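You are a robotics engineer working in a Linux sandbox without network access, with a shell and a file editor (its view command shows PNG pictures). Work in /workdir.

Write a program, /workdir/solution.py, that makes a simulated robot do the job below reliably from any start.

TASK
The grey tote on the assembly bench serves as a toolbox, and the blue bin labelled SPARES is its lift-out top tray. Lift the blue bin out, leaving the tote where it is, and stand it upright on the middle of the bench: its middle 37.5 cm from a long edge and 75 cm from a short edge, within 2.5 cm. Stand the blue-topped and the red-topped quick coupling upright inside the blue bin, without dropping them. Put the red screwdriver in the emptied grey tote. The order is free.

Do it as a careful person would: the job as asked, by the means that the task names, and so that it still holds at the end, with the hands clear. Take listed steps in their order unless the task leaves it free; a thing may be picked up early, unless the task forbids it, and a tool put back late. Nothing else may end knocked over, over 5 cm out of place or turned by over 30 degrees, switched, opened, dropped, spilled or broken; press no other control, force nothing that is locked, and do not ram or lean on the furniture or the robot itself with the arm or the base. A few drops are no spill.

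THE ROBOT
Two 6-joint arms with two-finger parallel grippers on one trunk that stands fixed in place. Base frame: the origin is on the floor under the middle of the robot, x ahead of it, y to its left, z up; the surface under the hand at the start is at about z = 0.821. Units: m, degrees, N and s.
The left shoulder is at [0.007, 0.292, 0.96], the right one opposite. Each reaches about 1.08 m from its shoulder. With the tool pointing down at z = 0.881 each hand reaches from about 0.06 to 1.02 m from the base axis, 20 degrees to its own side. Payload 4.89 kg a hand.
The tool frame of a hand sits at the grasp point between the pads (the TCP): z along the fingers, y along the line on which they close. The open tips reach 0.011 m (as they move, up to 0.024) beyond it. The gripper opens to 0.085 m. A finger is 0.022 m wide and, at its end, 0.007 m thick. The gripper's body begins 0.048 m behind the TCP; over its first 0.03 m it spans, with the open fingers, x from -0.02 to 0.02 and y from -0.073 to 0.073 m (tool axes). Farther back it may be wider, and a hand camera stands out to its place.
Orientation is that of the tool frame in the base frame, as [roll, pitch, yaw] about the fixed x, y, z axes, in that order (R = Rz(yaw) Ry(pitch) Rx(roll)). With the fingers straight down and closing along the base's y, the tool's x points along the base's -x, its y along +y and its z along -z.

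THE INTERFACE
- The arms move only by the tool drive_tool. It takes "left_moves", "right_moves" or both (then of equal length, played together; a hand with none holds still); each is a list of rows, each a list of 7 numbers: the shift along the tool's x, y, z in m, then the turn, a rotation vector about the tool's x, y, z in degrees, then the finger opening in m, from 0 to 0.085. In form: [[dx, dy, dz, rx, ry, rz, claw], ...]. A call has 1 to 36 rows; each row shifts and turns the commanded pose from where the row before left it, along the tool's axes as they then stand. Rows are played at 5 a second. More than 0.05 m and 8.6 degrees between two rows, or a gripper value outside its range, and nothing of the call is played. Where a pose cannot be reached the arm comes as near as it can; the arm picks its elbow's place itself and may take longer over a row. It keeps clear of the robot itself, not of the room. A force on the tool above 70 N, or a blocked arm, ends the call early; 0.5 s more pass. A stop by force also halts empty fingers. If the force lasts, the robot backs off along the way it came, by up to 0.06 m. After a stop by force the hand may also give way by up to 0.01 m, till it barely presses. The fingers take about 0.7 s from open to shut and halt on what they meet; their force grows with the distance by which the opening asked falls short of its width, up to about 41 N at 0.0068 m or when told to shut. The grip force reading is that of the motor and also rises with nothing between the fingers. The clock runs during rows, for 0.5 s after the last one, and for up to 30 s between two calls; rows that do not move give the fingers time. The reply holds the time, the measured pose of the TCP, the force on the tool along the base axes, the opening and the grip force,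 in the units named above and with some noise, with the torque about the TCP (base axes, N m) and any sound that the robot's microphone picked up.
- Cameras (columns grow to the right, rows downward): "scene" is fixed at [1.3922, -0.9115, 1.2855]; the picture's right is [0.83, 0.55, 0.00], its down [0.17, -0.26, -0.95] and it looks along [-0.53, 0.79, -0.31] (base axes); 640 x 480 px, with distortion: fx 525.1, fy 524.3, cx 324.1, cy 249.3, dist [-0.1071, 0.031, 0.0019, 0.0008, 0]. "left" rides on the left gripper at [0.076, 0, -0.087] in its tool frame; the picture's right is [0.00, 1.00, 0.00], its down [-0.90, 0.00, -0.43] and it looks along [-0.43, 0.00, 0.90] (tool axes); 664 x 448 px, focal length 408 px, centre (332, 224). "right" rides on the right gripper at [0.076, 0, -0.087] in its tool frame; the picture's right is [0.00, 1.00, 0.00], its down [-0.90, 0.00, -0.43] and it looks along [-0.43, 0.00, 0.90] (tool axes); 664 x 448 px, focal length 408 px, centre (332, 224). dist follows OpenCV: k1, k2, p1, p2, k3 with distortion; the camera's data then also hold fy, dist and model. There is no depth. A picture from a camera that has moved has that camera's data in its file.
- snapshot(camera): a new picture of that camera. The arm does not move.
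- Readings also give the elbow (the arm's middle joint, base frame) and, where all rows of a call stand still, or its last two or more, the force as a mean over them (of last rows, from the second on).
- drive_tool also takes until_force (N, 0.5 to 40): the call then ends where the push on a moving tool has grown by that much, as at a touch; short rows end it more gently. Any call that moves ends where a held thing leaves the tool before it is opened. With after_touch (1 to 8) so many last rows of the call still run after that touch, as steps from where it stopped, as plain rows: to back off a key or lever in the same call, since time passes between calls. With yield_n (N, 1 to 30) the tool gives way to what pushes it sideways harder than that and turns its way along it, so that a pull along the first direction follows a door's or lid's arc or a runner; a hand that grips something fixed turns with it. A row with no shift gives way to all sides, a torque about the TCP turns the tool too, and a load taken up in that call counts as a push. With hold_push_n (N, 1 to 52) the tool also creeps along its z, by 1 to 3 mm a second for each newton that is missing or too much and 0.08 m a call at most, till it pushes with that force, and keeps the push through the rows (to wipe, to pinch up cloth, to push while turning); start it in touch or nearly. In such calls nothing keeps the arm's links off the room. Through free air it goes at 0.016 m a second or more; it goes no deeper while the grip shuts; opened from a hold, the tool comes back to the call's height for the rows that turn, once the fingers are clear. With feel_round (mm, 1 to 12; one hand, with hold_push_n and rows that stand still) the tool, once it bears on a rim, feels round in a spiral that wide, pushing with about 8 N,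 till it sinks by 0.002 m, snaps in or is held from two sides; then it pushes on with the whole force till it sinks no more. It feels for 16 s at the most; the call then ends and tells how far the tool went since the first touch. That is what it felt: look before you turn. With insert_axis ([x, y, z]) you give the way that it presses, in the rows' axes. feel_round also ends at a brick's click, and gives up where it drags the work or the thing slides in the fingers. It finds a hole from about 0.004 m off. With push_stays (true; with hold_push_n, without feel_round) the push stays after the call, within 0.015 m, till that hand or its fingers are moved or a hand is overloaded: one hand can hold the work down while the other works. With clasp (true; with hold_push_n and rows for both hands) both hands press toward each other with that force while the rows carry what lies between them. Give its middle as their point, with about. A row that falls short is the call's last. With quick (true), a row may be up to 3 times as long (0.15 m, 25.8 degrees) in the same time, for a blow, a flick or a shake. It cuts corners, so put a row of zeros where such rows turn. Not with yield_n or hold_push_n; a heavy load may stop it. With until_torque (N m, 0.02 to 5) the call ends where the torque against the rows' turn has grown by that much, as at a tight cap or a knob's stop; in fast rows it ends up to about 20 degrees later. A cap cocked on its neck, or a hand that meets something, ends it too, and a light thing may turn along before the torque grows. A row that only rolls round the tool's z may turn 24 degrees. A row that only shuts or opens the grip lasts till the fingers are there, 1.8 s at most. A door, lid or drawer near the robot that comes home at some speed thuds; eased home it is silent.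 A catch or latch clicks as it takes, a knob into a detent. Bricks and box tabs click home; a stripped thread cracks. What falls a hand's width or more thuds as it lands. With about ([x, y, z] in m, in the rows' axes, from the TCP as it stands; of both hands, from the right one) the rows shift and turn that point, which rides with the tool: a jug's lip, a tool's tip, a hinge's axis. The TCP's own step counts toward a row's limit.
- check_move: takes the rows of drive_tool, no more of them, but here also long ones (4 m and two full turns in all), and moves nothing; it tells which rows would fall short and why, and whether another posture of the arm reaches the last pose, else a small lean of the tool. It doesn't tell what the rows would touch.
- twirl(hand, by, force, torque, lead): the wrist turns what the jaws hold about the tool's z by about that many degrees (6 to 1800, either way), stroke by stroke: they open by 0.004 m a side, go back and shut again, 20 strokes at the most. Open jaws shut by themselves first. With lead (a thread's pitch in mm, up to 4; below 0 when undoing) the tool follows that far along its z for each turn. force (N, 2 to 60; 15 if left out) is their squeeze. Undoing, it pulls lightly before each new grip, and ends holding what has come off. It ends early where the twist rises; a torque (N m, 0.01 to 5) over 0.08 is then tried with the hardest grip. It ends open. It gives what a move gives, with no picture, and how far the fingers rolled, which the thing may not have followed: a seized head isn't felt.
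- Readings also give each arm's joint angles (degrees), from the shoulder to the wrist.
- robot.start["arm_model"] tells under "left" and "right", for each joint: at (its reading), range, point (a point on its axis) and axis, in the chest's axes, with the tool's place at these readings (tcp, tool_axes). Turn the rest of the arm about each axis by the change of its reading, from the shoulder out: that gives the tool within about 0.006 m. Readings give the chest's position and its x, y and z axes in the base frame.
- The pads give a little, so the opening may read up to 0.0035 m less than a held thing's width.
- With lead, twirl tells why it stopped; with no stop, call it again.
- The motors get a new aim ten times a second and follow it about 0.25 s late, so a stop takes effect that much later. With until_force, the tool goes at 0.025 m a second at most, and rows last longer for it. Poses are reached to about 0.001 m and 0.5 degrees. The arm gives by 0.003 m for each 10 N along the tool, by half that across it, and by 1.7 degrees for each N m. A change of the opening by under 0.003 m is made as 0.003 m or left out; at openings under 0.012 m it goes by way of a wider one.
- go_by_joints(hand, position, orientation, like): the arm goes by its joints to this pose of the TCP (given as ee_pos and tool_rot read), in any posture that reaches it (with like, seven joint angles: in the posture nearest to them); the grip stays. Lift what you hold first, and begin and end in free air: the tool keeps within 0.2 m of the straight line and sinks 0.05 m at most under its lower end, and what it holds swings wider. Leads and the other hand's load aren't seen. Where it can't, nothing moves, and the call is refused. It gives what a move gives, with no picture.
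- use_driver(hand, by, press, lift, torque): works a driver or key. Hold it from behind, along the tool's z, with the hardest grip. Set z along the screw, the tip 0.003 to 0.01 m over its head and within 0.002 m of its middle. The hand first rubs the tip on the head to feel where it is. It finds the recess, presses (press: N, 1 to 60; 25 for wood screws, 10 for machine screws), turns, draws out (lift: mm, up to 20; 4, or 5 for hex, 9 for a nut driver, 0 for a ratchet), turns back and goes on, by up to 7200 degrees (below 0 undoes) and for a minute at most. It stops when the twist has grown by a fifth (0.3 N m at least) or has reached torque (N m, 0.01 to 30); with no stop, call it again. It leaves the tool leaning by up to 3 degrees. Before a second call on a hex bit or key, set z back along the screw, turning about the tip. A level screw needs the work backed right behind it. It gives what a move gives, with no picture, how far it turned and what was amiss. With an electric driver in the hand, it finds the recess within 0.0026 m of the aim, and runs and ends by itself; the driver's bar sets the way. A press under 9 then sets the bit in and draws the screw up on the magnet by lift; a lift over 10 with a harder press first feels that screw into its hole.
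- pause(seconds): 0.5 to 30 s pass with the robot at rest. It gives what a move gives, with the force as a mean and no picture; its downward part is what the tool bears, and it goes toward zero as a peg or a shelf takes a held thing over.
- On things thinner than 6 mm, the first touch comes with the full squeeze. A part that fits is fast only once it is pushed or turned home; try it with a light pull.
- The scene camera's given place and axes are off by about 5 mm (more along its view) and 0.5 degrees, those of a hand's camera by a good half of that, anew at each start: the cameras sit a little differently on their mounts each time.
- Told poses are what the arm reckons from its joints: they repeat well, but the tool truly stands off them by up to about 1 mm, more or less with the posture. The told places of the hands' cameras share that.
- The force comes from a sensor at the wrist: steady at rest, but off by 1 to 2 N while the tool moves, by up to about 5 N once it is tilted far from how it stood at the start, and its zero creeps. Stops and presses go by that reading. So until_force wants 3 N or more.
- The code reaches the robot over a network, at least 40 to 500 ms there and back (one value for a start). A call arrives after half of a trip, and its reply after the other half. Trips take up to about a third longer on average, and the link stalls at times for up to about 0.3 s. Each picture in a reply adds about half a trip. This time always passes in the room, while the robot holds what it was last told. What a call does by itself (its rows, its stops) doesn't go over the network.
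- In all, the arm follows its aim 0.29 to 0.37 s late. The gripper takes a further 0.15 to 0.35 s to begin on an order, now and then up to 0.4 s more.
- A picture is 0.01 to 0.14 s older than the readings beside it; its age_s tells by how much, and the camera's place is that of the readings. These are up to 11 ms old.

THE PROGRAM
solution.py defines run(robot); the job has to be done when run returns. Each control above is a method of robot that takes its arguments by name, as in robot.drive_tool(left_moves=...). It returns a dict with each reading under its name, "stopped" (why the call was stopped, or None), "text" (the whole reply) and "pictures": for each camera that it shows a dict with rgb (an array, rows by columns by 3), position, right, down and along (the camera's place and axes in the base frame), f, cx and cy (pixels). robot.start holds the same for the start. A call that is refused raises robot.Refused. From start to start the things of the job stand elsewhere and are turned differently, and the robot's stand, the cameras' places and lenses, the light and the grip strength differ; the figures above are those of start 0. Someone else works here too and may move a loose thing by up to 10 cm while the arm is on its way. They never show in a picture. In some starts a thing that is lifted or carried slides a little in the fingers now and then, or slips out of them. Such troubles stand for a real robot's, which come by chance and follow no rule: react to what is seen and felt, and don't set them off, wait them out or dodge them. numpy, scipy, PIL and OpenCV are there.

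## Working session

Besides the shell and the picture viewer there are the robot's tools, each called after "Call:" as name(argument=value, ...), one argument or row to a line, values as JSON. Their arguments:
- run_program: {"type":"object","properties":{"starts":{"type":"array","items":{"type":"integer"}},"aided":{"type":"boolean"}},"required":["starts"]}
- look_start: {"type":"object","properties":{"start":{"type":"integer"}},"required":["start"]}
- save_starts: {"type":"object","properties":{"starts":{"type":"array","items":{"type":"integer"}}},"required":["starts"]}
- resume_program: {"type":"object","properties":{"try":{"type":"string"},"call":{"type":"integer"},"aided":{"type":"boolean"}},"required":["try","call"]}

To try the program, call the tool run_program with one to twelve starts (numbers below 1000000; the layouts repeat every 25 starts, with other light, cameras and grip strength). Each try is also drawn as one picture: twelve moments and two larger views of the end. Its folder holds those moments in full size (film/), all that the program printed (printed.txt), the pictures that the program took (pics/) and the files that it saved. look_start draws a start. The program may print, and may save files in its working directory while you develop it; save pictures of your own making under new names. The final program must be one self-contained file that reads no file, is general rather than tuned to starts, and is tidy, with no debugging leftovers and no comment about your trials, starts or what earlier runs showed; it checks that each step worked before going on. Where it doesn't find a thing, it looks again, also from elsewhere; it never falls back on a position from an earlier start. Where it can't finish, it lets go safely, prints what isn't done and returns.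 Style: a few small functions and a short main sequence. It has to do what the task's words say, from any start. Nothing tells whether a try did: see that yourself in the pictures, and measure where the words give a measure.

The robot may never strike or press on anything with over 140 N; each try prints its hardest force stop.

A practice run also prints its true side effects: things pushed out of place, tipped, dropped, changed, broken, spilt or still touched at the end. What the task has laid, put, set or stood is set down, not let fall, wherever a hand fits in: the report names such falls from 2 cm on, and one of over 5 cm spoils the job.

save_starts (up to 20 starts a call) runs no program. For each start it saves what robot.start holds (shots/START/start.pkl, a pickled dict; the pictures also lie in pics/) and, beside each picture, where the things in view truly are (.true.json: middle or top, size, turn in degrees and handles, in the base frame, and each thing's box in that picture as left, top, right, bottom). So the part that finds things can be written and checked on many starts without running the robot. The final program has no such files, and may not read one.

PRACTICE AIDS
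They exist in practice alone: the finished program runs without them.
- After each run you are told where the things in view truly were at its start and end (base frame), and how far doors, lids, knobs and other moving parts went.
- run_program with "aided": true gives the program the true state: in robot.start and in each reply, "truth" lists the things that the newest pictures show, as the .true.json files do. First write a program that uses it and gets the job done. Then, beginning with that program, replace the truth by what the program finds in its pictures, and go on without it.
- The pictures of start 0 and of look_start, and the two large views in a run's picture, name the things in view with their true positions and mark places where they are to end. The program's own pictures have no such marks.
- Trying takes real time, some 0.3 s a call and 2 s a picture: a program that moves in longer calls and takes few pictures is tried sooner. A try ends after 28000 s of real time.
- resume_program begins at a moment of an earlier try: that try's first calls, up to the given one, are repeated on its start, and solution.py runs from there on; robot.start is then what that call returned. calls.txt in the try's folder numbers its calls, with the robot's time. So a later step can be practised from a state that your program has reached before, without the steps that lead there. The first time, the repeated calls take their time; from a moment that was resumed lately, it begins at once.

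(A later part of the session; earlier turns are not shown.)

View /workdir/pics/m0.png

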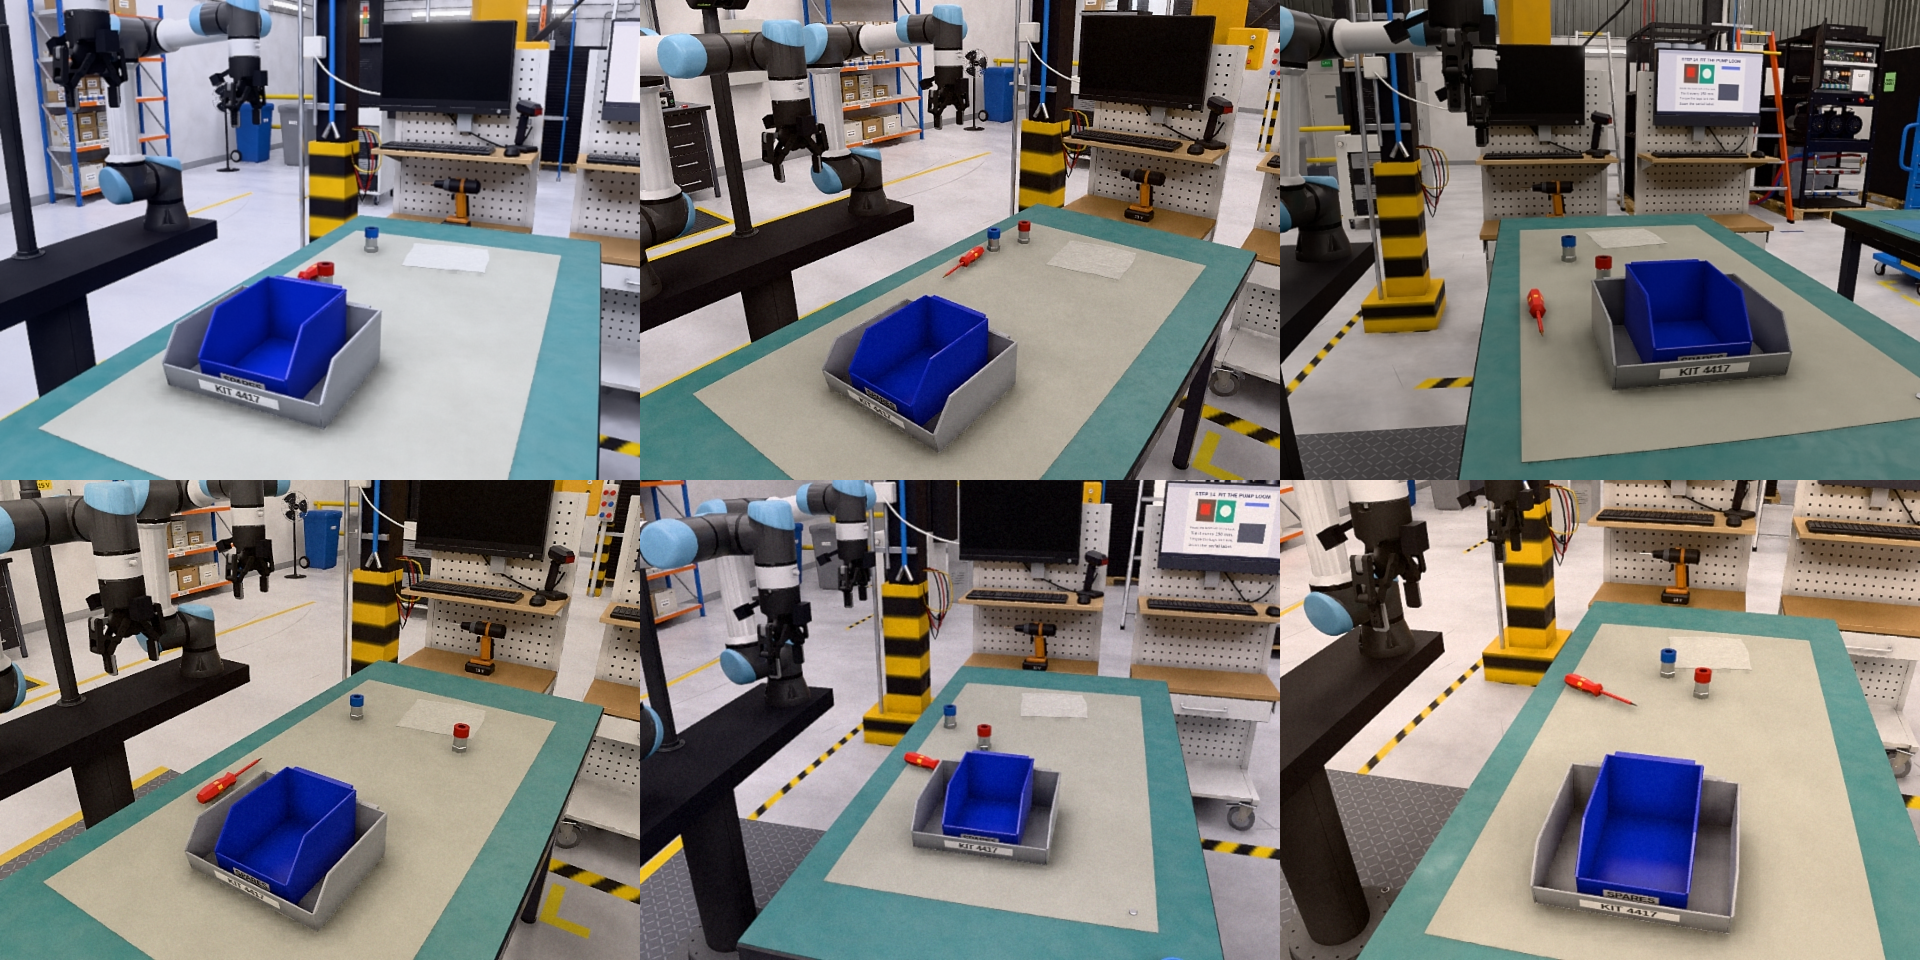

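View /workdir/pics/m1.png

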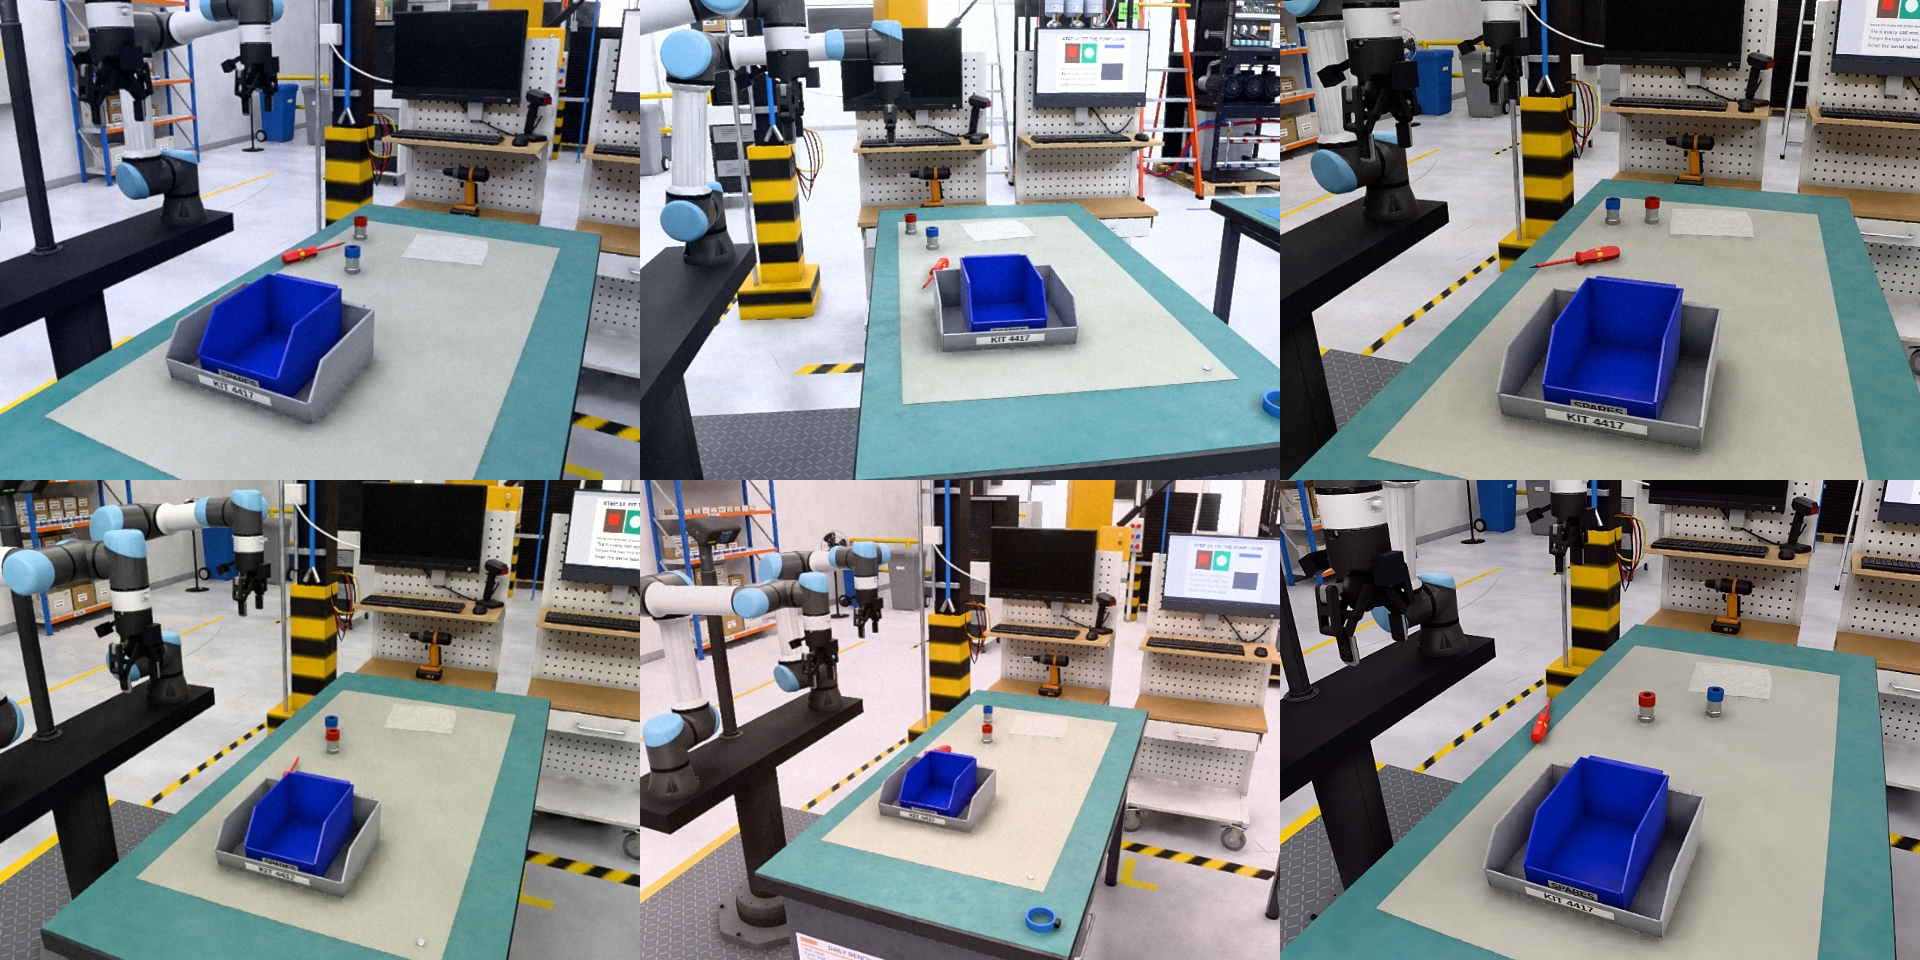

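```bash
mkdir -p /workdir/dev; cd /workdir; cat > dev/motion.py <<'EOF'
import numpy as np
import cv2
from scipy.spatial.transform import Rotation as Rot

UP = np.array([0.0, 0.0, 1.0])

def unit(v):
    return v / np.linalg.norm(v)

def pose(position, rotation=np.eye(3)):
    frame = np.eye(4)
    frame[:3, :3], frame[:3, 3] = rotation, position
    return frame

def tool_pose(position, heading, lean):
    """camera side towards heading, fingers leaning towards the heading by lean"""
    return pose(position, Rot.from_euler("ZYX", [heading, -lean, 180], degrees=True).as_matrix())

class Arm:
    def __init__(self, robot, name):
        self.robot, self.name, self.reply = robot, name, robot.start
        model = robot.start["arm_model"][name]
        chest = np.array(robot.start["chest position"])
        base, _, _, elbow, wrist1, wrist2, _ = np.array(model["point"]) + chest
        tcp = np.array(model["tcp"]) + chest
        self.base = base
        self.side = np.sign(base[1])
        self.opening = 0.085

    @property
    def pose(self):
        return pose(self.reply[self.name + "_ee_pos"], Rot.from_euler("xyz", self.reply[self.name + "_tool_rot"], degrees=True).as_matrix())

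    def wrist(self, position, axis):
        centre = position - 0.242 * axis - self.base
        az = np.arctan2(centre[1], centre[0]) + self.side * np.arcsin(min(1, 0.127 / np.hypot(*centre[:2])))
        across = np.array([-np.sin(az), np.cos(az), 0])
        out = unit(np.cross(axis, across))
        inner = centre - 0.1 * out
        return np.linalg.norm(inner - (inner @ across) * across), out

    def posture(self, frame):
        stretch, out = self.wrist(frame[:3, 3], frame[:3, 2])
        return stretch, np.degrees(np.arctan2(-out @ frame[:3, 1], -out @ frame[:3, 0]))

    def path(self, a, b, step=0.04, turn=7.0):
        ra, rb = self.posture(a)[1], self.posture(b)[1]
        def at(s):
            p = a[:3, 3] * (1 - s) + b[:3, 3] * s
            z = unit(a[:3, 2] * (1 - s) + b[:3, 2] * s)
            x = Rot.from_rotvec(-z * np.radians(ra * (1 - s) + rb * s)).apply(-self.wrist(p, z)[1])
            return pose(p, np.column_stack([x, np.cross(z, x), z]))
        n = 1
        while True:
            frames = [at(s) for s in np.linspace(0, 1, n + 1)]
            rows = np.array([row(f, g) for f, g in zip(frames, frames[1:])])
            over = max(np.linalg.norm(rows[:, :3], axis=1).max() / step, np.linalg.norm(rows[:, 3:], axis=1).max() / turn)
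            if over <= 1:
                return rows
            n = max(n + 1, int(n * over))

    def go(self, *goals, opening=None, step=0.04, turn=7.0, **kw):
        if opening is not None:
            self.opening = opening
        frames = [self.pose, *goals]
        rows = np.vstack([self.path(a, b, step, turn) for a, b in zip(frames, frames[1:])])
        rows = [[*map(float, r), self.opening] for r in rows]
        for i in range(0, len(rows), 36):
            self.reply = self.robot.drive_tool(**{self.name + "_moves": rows[i:i + 36]}, **kw)
            if self.reply["stopped"]:
                break
        return self.reply

def row(a, b):
    d = np.linalg.inv(a) @ b
    return np.r_[d[:3, 3], Rot.from_matrix(d[:3, :3]).as_rotvec(degrees=True)]
EOF
cat > dev/t1.py <<'EOF'
import sys; sys.path.insert(0,'dev')
from motion import *
import pickle
class R: pass
for s in (0,1,8):
    r=R(); r.start=pickle.load(open(f'shots/{s}/start.pkl','rb'))
    for n in('left','right'):
        a=Arm(r,n); q=r.start[n+'_joint angles']
        print(n,a.posture(a.pose), q, np.sqrt(.425**2+.392**2+2*.425*.392*np.cos(np.radians(q[3]))))
        print(np.abs(a.path(a.pose,a.pose)).max())
print(tool_pose([0,0,0],0,30).round(2))
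EOF
python3 dev/t1.py
```

```text
left (np.float64(0.5928886367088599), np.float64(23.238265499400885)) [22.4, -0.2, 0.0, 87.3, 87.2, 90.0, 22.4] 0.5915951904608868
1.96016816025331e-47
right (np.float64(0.5818169908884294), np.float64(2.9111131347198334)) [-3.7, 2.3, 0.0, 89.5, 91.9, 90.0, -3.6] 0.5806863883612722
6.609085573844947e-19
left (np.float64(0.5973521375218936), np.float64(11.304136906144901)) [10.4, 0.8, 0.0, 86.4, 87.1, 90.0, 10.4] 0.5959956384967655
7.533823986744229e-18
right (np.float64(0.6219884282417982), np.float64(-5.553881487605085)) [4.7, -3.7, 0.0, 81.2, 77.3, 90.0, 4.7] 0.6206962869631504
6.6092748027735835e-19
left (np.float64(0.6240924788376637), np.float64(-0.35032176619444055)) [-1.0, 7.9, 0.0, 80.7, 88.7, 90.1, -1.1] 0.6230051309512947
6.609464031701779e-19
right (np.float64(0.6033598397262864), np.float64(-16.00627015125556)) [15.2, -7.4, 0.0, 85.2, 78.0, 90.1, 15.1] 0.6018059964792039
2.7755575615628914e-17
[[ 0.87 -0.    0.5   0.  ]
 [ 0.   -1.   -0.    0.  ]
 [ 0.5   0.   -0.87  0.  ]
 [ 0.    0.    0.    1.  ]]
```

```bash
cd /workdir; sed -i 's/0\.127 \//0.134 \//' dev/motion.py; python3 dev/t1.py | head -4
cat > dev/explore1.py <<'EOF'

def run(robot):
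    L, R = Arm(robot, "left"), Arm(robot, "right")
    T = robot.start["truth"]
    T = T["things"] if isinstance(T, dict) else T
    print(T)
    b = [t for t in T if t["name"] == "picking bin" and t["size"][0] < 0.2][0]["centre"]
    cs = [t["centre"] for t in T if t["name"] == "quick coupling"]
    sd = [t["centre"] for t in T if "screwdriver" in t["name"]][0]
    def go(arm, *a, **k):
        print(arm.name, [np.round(arm.posture(g), 3) for g in a])
        r = arm.go(*a, **k)
        print(r["text"][:700], list(r["pictures"]))
        return r
    go(L, tool_pose([0.58, 0.40, 1.30], 180, 0))
    go(R, tool_pose([0.58, -0.36, 1.30], 180, 0))
    go(L, tool_pose([0.45, 0.50, 1.25], 180, 0))
    go(R, tool_pose([b[0], b[1] - 0.02, 1.12], 90, 25))
    go(R, tool_pose([b[0], b[1] - 0.20, 1.00], 90, -10))
    go(R, tool_pose([b[0] - 0.22, b[1], 0.96], 180, -30))
    go(R, tool_pose([0.5, -0.4, 1.2], 180, 0))
    go(L, tool_pose([cs[0][0], cs[0][1], 1.05], -25, 30))
    go(L, tool_pose([cs[0][0], cs[0][1], 0.94], -25, 30))
    go(L, tool_pose([sd[0], sd[1], 1.0], -40, 25))
    go(R, tool_pose([sd[0] - 0.05, sd[1] - 0.33, 1.05], -90, -55))
    robot.snapshot(camera="scene")
EOF
cat dev/motion.py dev/explore1.py > solution.py
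```

```text
left (np.float64(0.5916600635536572), np.float64(22.42231875323193)) [22.4, -0.2, 0.0, 87.3, 87.2, 90.0, 22.4] 0.5915951904608868
4.8171065336582795e-31
right (np.float64(0.5805536205320178), np.float64(3.6978349740205045)) [-3.7, 2.3, 0.0, 89.5, 91.9, 90.0, -3.6] 0.5806863883612722
6.609085573844947e-19
```

Call:
run_program(
  starts=[0],
  aided=true,
)

```text
start 0: the program ran to its end; ended at 31 s after 12 calls; force stops 0; side effects: none; picture: runs/002_start0/film.png
truly, at the start (base frame, m): picking bin middle [0.875, -0.367, 0.882], turned 0.0 degrees; left assembly bench top [0.925, 0.0, 0.822], turned 0.0 degrees; quick coupling middle [0.665, 0.288, 0.853], turned -77.0 degrees; quick coupling middle [0.777, 0.331, 0.853], turned -61.0 degrees; insulated screwdriver middle [0.732, 0.073, 0.836], turned -5.0 degrees; picking bin middle [0.875, -0.371, 0.867], turned 0.0 degrees
truly, at the end (base frame, m): picking bin middle [0.875, -0.367, 0.882], turned 0.0 degrees; left assembly bench top [0.925, 0.0, 0.822], turned 0.0 degrees; quick coupling middle [0.665, 0.288, 0.853], turned -77.0 degrees; quick coupling middle [0.777, 0.331, 0.853], turned -61.0 degrees; insulated screwdriver middle [0.732, 0.073, 0.836], turned -5.0 degrees; picking bin middle [0.875, -0.371, 0.867], turned 0.0 degrees; mat wipe middle [0.932, 0.403, 0.823], its own corners [[0.847, 0.287, 0.823], [1.042, 0.316, 0.823], [1.014, 0.512, 0.823], [0.819, 0.484, 0.823]], 100% lying open
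, -0.04, -0.01]
right_width: 0.0851
right_grip_force: 0.1
right_joint angles: [-15.1, -8.9, 0.0, 89.7, 80.5, 90.1, -15.3]
right_elbow: [-0.0011, -0.396, 1.3801]
left joints allow a turn about the tool's z of: [320.0, -20.0]
chest position: [-0.0001, 0.0001, 0.9598]
chest axes: [[1.0, []
left [array([  0.42 , 152.323])]
t: 24.6
left_ee_pos: [0.6642, 0.2877, 0.9406]
left_tool_rot: [179.9, -30.2, -24.7]
left_force: [1.0, 0.6, 0.2]
left_ft_torque: [-0.06, 0.15, -0.06]
left_width: 0.0851
left_grip_force: 0.1
left_joint angles: [-6.2, 14.3, 0.0, 118.5, 159.3, 75.0, 152.7]
left_elbow: [0.165, 0.4239, 1.372]
right_ee_pos: [0.5008, -0.4005, 1.1999]
right_tool_rot: [180.0, -0.3, -179.8]
right_force: [0.6, 0.4, 0.5]
right_ft_torque: [-0.07, 0.08, 0.0]
right_width: 0.0851
right_grip_force: 0.0
right_joint angles: [-15.1, -8.9, 0.0, 89.7, 80.5, 90.1, -15.3]
right_elbow: [-0.0011, -0.396, 1.3801]
left joints allow a turn about the tool's z of: [320.0, -20.0]
chest position: [0.0, 0.0001, 0.9598]
chest axes: [[1.0, 0.0,  []
left [array([  0.594, 155.765])]
t: 26.7
left_ee_pos: [0.7324, 0.0725, 0.9996]
left_tool_rot: [179.9, -24.7, -39.8]
left_force: [0.5, 1.1, 0.5]
left_ft_torque: [-0.12, 0.1, -0.07]
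left_width: 0.0851
left_grip_force: 0.1
left_joint angles: [13.6, 27.0, 0.0, 86.6, 136.1, 79.2, 155.9]
left_elbow: [0.246, 0.3679, 1.3389]
right_ee_pos: [0.5006, -0.4007, 1.2]
right_tool_rot: [180.0, -0.3, -179.8]
right_force: [0.4, 0.6, 0.9]
right_ft_torque: [-0.07, 0.07, 0.0]
right_width: 0.0851
right_grip_force: 0.1
right_joint angles: [-15.1, -8.9, 0.0, 89.7, 80.5, 90.1, -15.3]
right_elbow: [-0.0011, -0.396, 1.3801]
left joints allow a turn about the tool's z of: [330.0, -20.0]
chest position: [-0.0001, 0.0001, 0.9598]
chest axes: [[1.0, -0.00 []
right [array([  0.579, 116.061])]
t: 30.6
left_ee_pos: [0.7325, 0.0727, 0.9995]
left_tool_rot: [179.8, -24.8, -39.8]
left_force: [0.3, 1.2, -0.2]
left_ft_torque: [-0.16, 0.07, -0.05]
left_width: 0.0851
left_grip_force: 0.1
left_joint angles: [13.6, 27.0, 0.0, 86.7, 136.2, 79.2, 155.9]
left_elbow: [0.246, 0.3679, 1.3389]
right_ee_pos: [0.6822, -0.2572, 1.0499]
right_tool_rot: [-180.0, 54.8, -90.1]
right_force: [0.6, -2.2, -0.7]
right_ft_torque: [0.25, 0.05, 0.02]
right_width: 0.0851
right_grip_force: 0.1
right_joint angles: [-15.6, 20.1, 0.0, 89.9, 89.2, 38.0, -115.7]
right_elbow: [0.2031, -0.4532, 1.3591]
right joints allow a turn about the tool's z of: [290.0, -60.0]
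chest position: [-0.0001, 0.0001, 0.9598]
chest axes: [[1 []
```

```bash
cd /workdir; python3 - <<'EOF'
s=open('dev/explore1.py').read()
s=s.replace('''        print(r["text"][:700], list(r["pictures"]))
''','''        s = robot.snapshot(camera=arm.name)
        print(r["stopped"], list(s))
''').replace('    print(T)\n','').replace('print(r["stopped"], list(s))','print(r["stopped"])').replace('    robot.snapshot(camera="scene")','    print(list(robot.snapshot(camera="scene")))')
open('dev/explore1.py','w').write(s)
EOF
cat dev/motion.py dev/explore1.py > solution.py
```

```text
(no output)
```

Call:
run_program(
  starts=[0],
  aided=true,
)

```text
start 0: the program ran to its end; ended at 32 s after 23 calls; force stops 0; side effects: none; picture: runs/003_start0/film.png
truly, at the start (base frame, m): picking bin middle [0.875, -0.367, 0.882], turned 0.0 degrees; left assembly bench top [0.925, 0.0, 0.822], turned 0.0 degrees; quick coupling middle [0.665, 0.288, 0.853], turned -77.0 degrees; quick coupling middle [0.777, 0.331, 0.853], turned -61.0 degrees; insulated screwdriver middle [0.732, 0.073, 0.836], turned -5.0 degrees; picking bin middle [0.875, -0.371, 0.867], turned 0.0 degrees
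truly, at the end (base frame, m): picking bin middle [0.875, -0.367, 0.882], turned 0.0 degrees; left assembly bench top [0.925, 0.0, 0.822], turned 0.0 degrees; quick coupling middle [0.665, 0.288, 0.853], turned -77.0 degrees; quick coupling middle [0.777, 0.331, 0.853], turned -61.0 degrees; insulated screwdriver middle [0.732, 0.073, 0.836], turned -5.0 degrees; picking bin middle [0.875, -0.371, 0.867], turned 0.0 degrees; mat wipe middle [0.932, 0.403, 0.823], its own corners [[0.847, 0.287, 0.823], [1.042, 0.316, 0.823], [1.014, 0.512, 0.823], [0.819, 0.484, 0.823]], 100% lying open
left [array([  0.708, -12.706])]
None
right [array([0.71, 8.26])]
None
left [array([  0.599, -31.24 ])]
None
right [array([  0.808, -74.3  ])]
None
right [array([  0.762, -73.027])]
None
right [array([0.404, 8.636])]
None
right [array([ 0.579, 15.119])]
None
left [array([  0.47 , 152.323])]
None
left [array([  0.42 , 152.323])]
None
left [array([  0.594, 155.765])]
None
right [array([  0.579, 116.061])]
None
['stopped', 'text', 'taken', 'truth', 'pictures']
```

```bash
cd /workdir; ls runs/ runs/003_start0 runs/003_start0/pics; cat runs/003_start0/calls.txt | cut -c1-150 | head -8
```

```text
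runs/:
002_start0
003_start0

runs/003_start0:
calls.txt
film
film.png
pics
printed.txt
solution.py

runs/003_start0/pics:
000_left.json
000_left.png
000_right.json
000_right.png
000_scene.json
000_scene.png
002_left.json
002_left.png
004_right.json
004_right.png
007_left.json
007_left.png
009_right.json
009_right.png
012_right.json
012_right.png
014_right.json
014_right.png
017_right.json
017_right.png
020_left.json
020_left.png
022_left.json
022_left.png
024_left.json
024_left.png
027_right.json
027_right.png
028_scene.json
028_scene.png
1 2.6 s drive_tool
2 2.7 s snapshot
3 4.5 s drive_tool
4 4.6 s snapshot
5 6.4 s drive_tool
6 6.5 s snapshot
7 10.2 s drive_tool
8 10.3 s snapshot
```

```bash
cd /workdir; cat > dev/mont.py <<'EOF'
import sys,cv2,numpy as np
def mont(ims,cols,out,scale=1):
    ims=[cv2.imread(i) if isinstance(i,str) else i for i in ims]
    h=max(i.shape[0] for i in ims); w=max(i.shape[1] for i in ims)
    ims=[cv2.copyMakeBorder(i,0,h-i.shape[0],0,w-i.shape[1],0) for i in ims]
    while len(ims)%cols: ims.append(np.zeros_like(ims[0]))
    m=np.vstack([np.hstack(ims[i:i+cols]) for i in range(0,len(ims),cols)])
    if scale!=1: m=cv2.resize(m,None,fx=scale,fy=scale,interpolation=cv2.INTER_AREA if scale<1 else cv2.INTER_CUBIC)
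    cv2.imwrite(out,m)
if __name__=='__main__':
    mont(sys.argv[4:],int(sys.argv[1]),sys.argv[3],float(sys.argv[2]))
EOF
P=runs/003_start0/pics; python3 dev/mont.py 3 1 pics/a.png $P/002_left.png $P/004_right.png $P/009_right.png $P/012_right.png $P/014_right.png $P/020_left.png $P/022_left.png $P/024_left.png $P/027_right.png
```

```text
(no output)
```

View /workdir/pics/a.png

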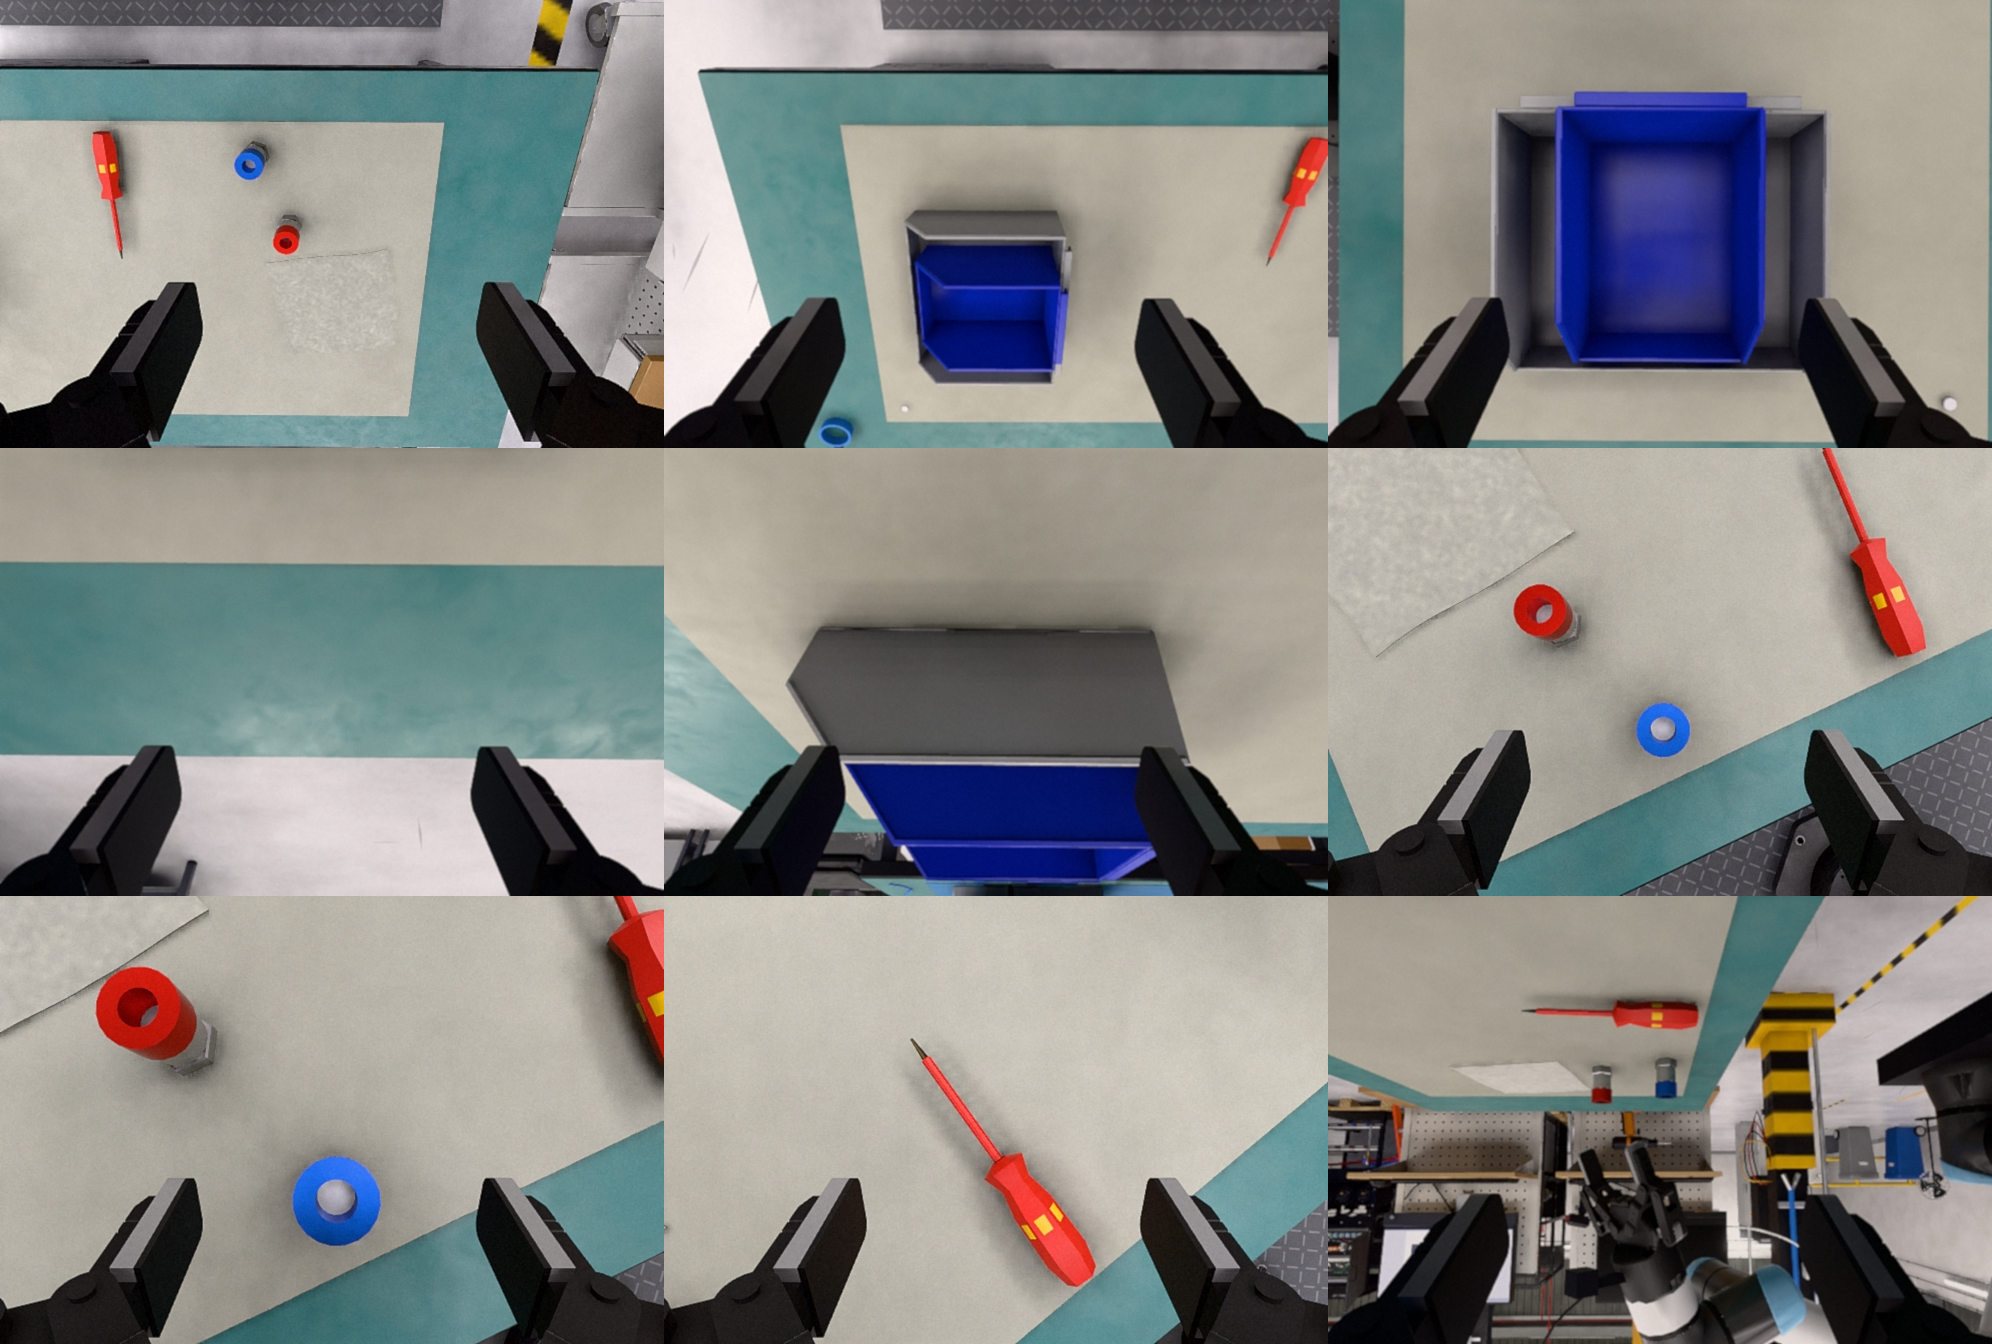

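```bash
cd /workdir; cat > dev/pic.py <<'EOF'
import json,cv2,numpy as np
def load(path):
    d=json.load(open(path+'.json')); d={k:(np.array(v) if isinstance(v,list) else v) for k,v in d.items()}
    d['rgb']=cv2.imread(path+'.png')[:,:,::-1].copy(); return d
def proj(p,X):
    X=np.atleast_2d(X)-p['position']; c=X@np.array([p['right'],p['down'],p['along']]).T
    K=np.array([[p['f'],0,p['cx']],[0,p.get('fy',p['f']),p['cy']],[0,0,1]])
    return cv2.projectPoints(c,np.zeros(3),np.zeros(3),K,np.array(p.get('dist',np.zeros(5)),float))[0][:,0]
def back(p,uv,z):
    uv=np.atleast_2d(uv).astype(float)
    r=p['along']+np.outer((uv[:,0]-p['cx'])/p['f'],p['right'])+np.outer((uv[:,1]-p['cy'])/p['f'],p['down'])
    return p['position']+r*((z-p['position'][2])/r[:,2])[:,None]
EOF
cat > dev/t2.py <<'EOF'
import sys; sys.path.insert(0,'dev')
from pic import *; from mont import mont
def hopper(cx,cy,w,back_,foot,front,slope,z0,lipz,h):
    prof=[(back_,0),(foot,0),(front,lipz),(slope,h),(back_,h)]
    L=[]
    for s in(-1,1):
        P=[(cx+s*w,cy+y,z0+z) for y,z in prof]
        L+=[(P[i],P[(i+1)%5]) for i in range(5)]
    for i in(0,1,2,4): L.append(((cx-w,cy+prof[i][0],z0+prof[i][1]),(cx+w,cy+prof[i][0],z0+prof[i][1])))
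    return L
B=hopper(.875,-.367,.0725,.095,-.095,-.1055,-.057,.825,.052,.115)
T=hopper(.875,-.371,.13,.105,-.105,-.1155,-.063,.822,.04,.09)
ims=[]
for n,box in(('runs/003_start0/pics/009_right',(140,70,520,390)),('runs/003_start0/pics/004_right',(220,195,440,395)),('shots/6/pics/000_scene',(240,260,470,465)),('runs/003_start0/pics/028_scene',(120,270,360,460))):
    p=load(n); k=700/(box[2]-box[0])
    off=np.array([0,.087,0]) if 'shots' in n else 0
    im=(255*(p['rgb'][box[1]:box[3],box[0]:box[2],::-1]/255.)**.7).astype(np.uint8); im=cv2.resize(im,None,fx=k,fy=k,interpolation=cv2.INTER_CUBIC)
    for L,c in((B,(0,255,255)),(T,(0,0,255))):
        for a,b in L:
            u=(proj(p,np.array([a,b])+off)-box[:2]+.5)*k
            cv2.line(im,tuple(u[0].astype(int)),tuple(u[1].astype(int)),c,1)
    ims.append(im)
mont(ims,2,'pics/a.png')
EOF
python3 dev/t2.py
```

```text
(no output)
```

View /workdir/pics/a.png

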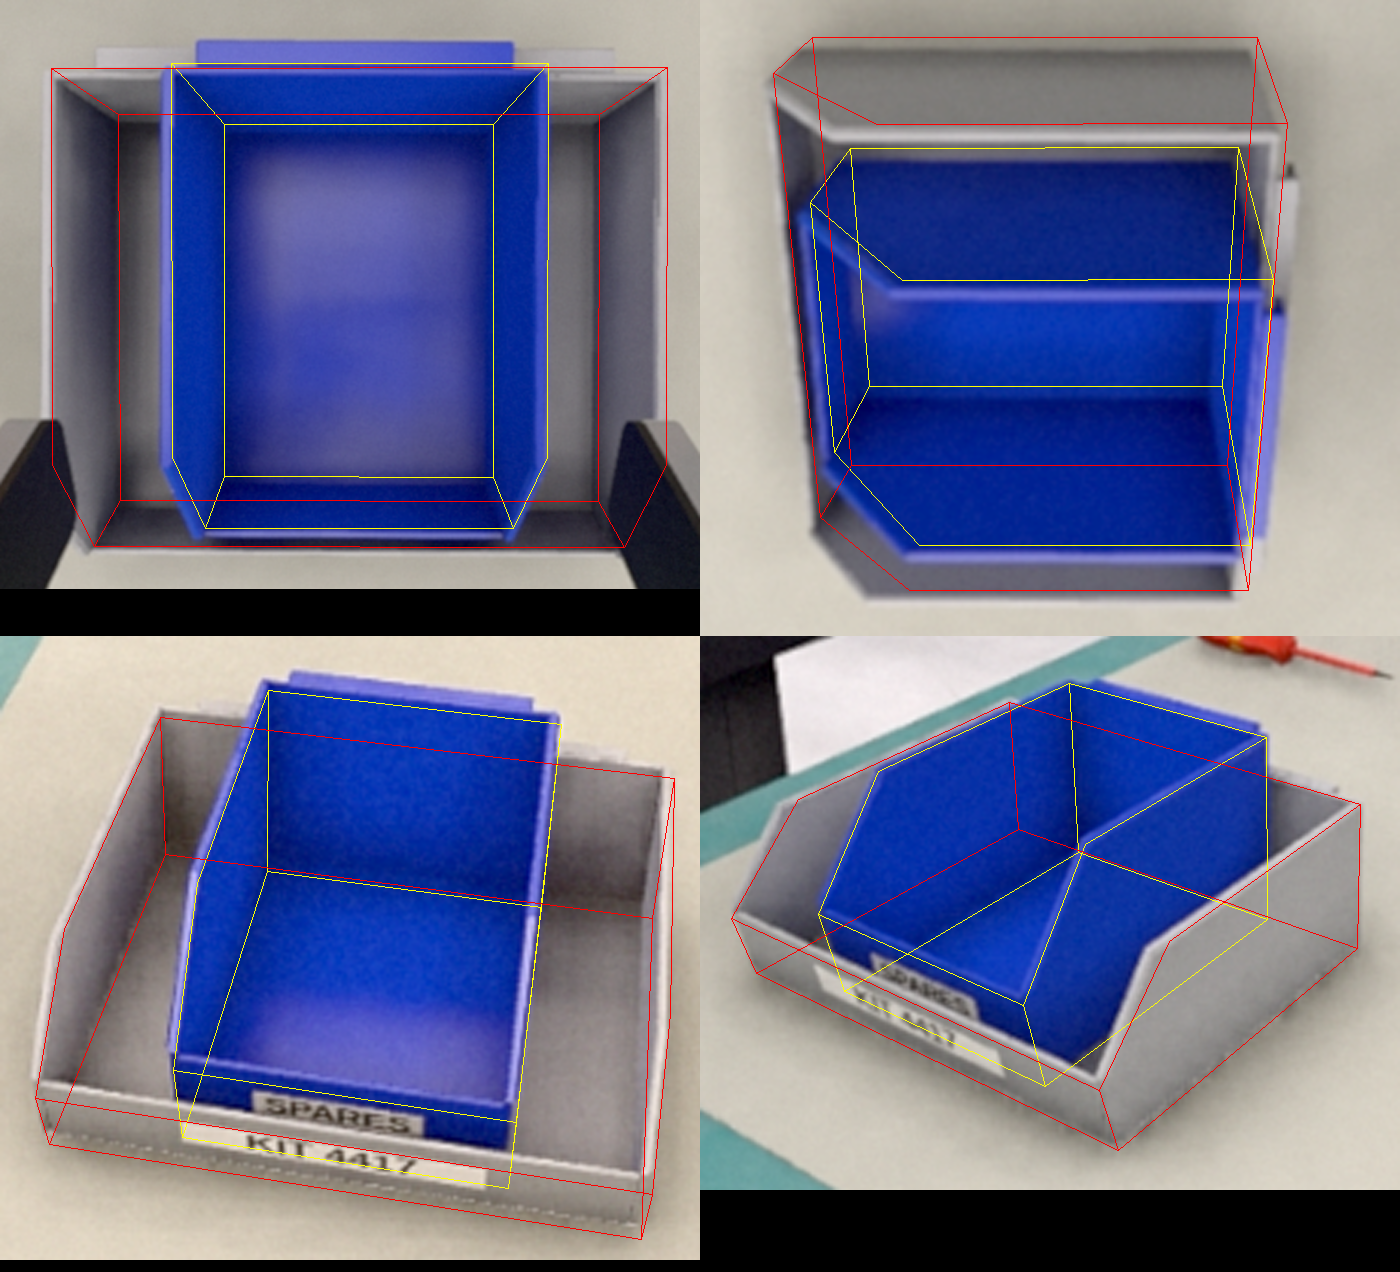

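```bash
cd /workdir; cat > dev/explore2.py <<'EOF'

def run(robot):
    import json
    L, R = Arm(robot, "left"), Arm(robot, "right")
    seen = {}
    def go(arm, *a, **k):
        r = arm.go(*a, **k)
        s = robot.snapshot(camera=arm.name)
        T = s["truth"]; T = T["things"] if isinstance(T, dict) else T
        for t in T:
            if "centre" in t: seen[(t["name"], tuple(t["size"]), tuple(t["centre"]))] = t
        log.append(dict(arm=arm.name, pose=arm.pose.tolist(), width=r[arm.name + "_width"], truth=T, pos=list(s["pictures"][arm.name]["position"])))
        if r["stopped"]: print(r["stopped"])
    log = []
    go(L, tool_pose([0.58, 0.42, 1.30], 180, 0))
    go(R, tool_pose([0.58, -0.36, 1.30], 180, 0))
    T = list(seen.values())
    b = [t for t in T if t["name"] == "picking bin" and t["size"][0] < 0.2][0]["centre"]
    cs = [t["centre"] for t in T if t["name"] == "quick coupling"]
    sd = [t["centre"] for t in T if "screwdriver" in t["name"]][0]
    go(R, tool_pose([b[0] - 0.06, b[1] - 0.02, 1.08], 90, 35))
    R.go(tool_pose([0.4, -0.5, 1.2], 180, 0))
    for c in cs[:2]:
        az = np.degrees(np.arctan2(c[1] - 0.42, c[0] - 0.06)) - 8
        back = max(0, np.hypot(c[1] - 0.42, c[0] - 0.06) - 0.96)
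        go(L, tool_pose([c[0] - back, c[1], 0.99], az, 30))
    go(L, tool_pose([sd[0], sd[1], 1.0], -55, 30))
    json.dump(log, open("log.json", "w"))
EOF
cat dev/motion.py dev/explore2.py > solution.py
```

```text
(no output)
```

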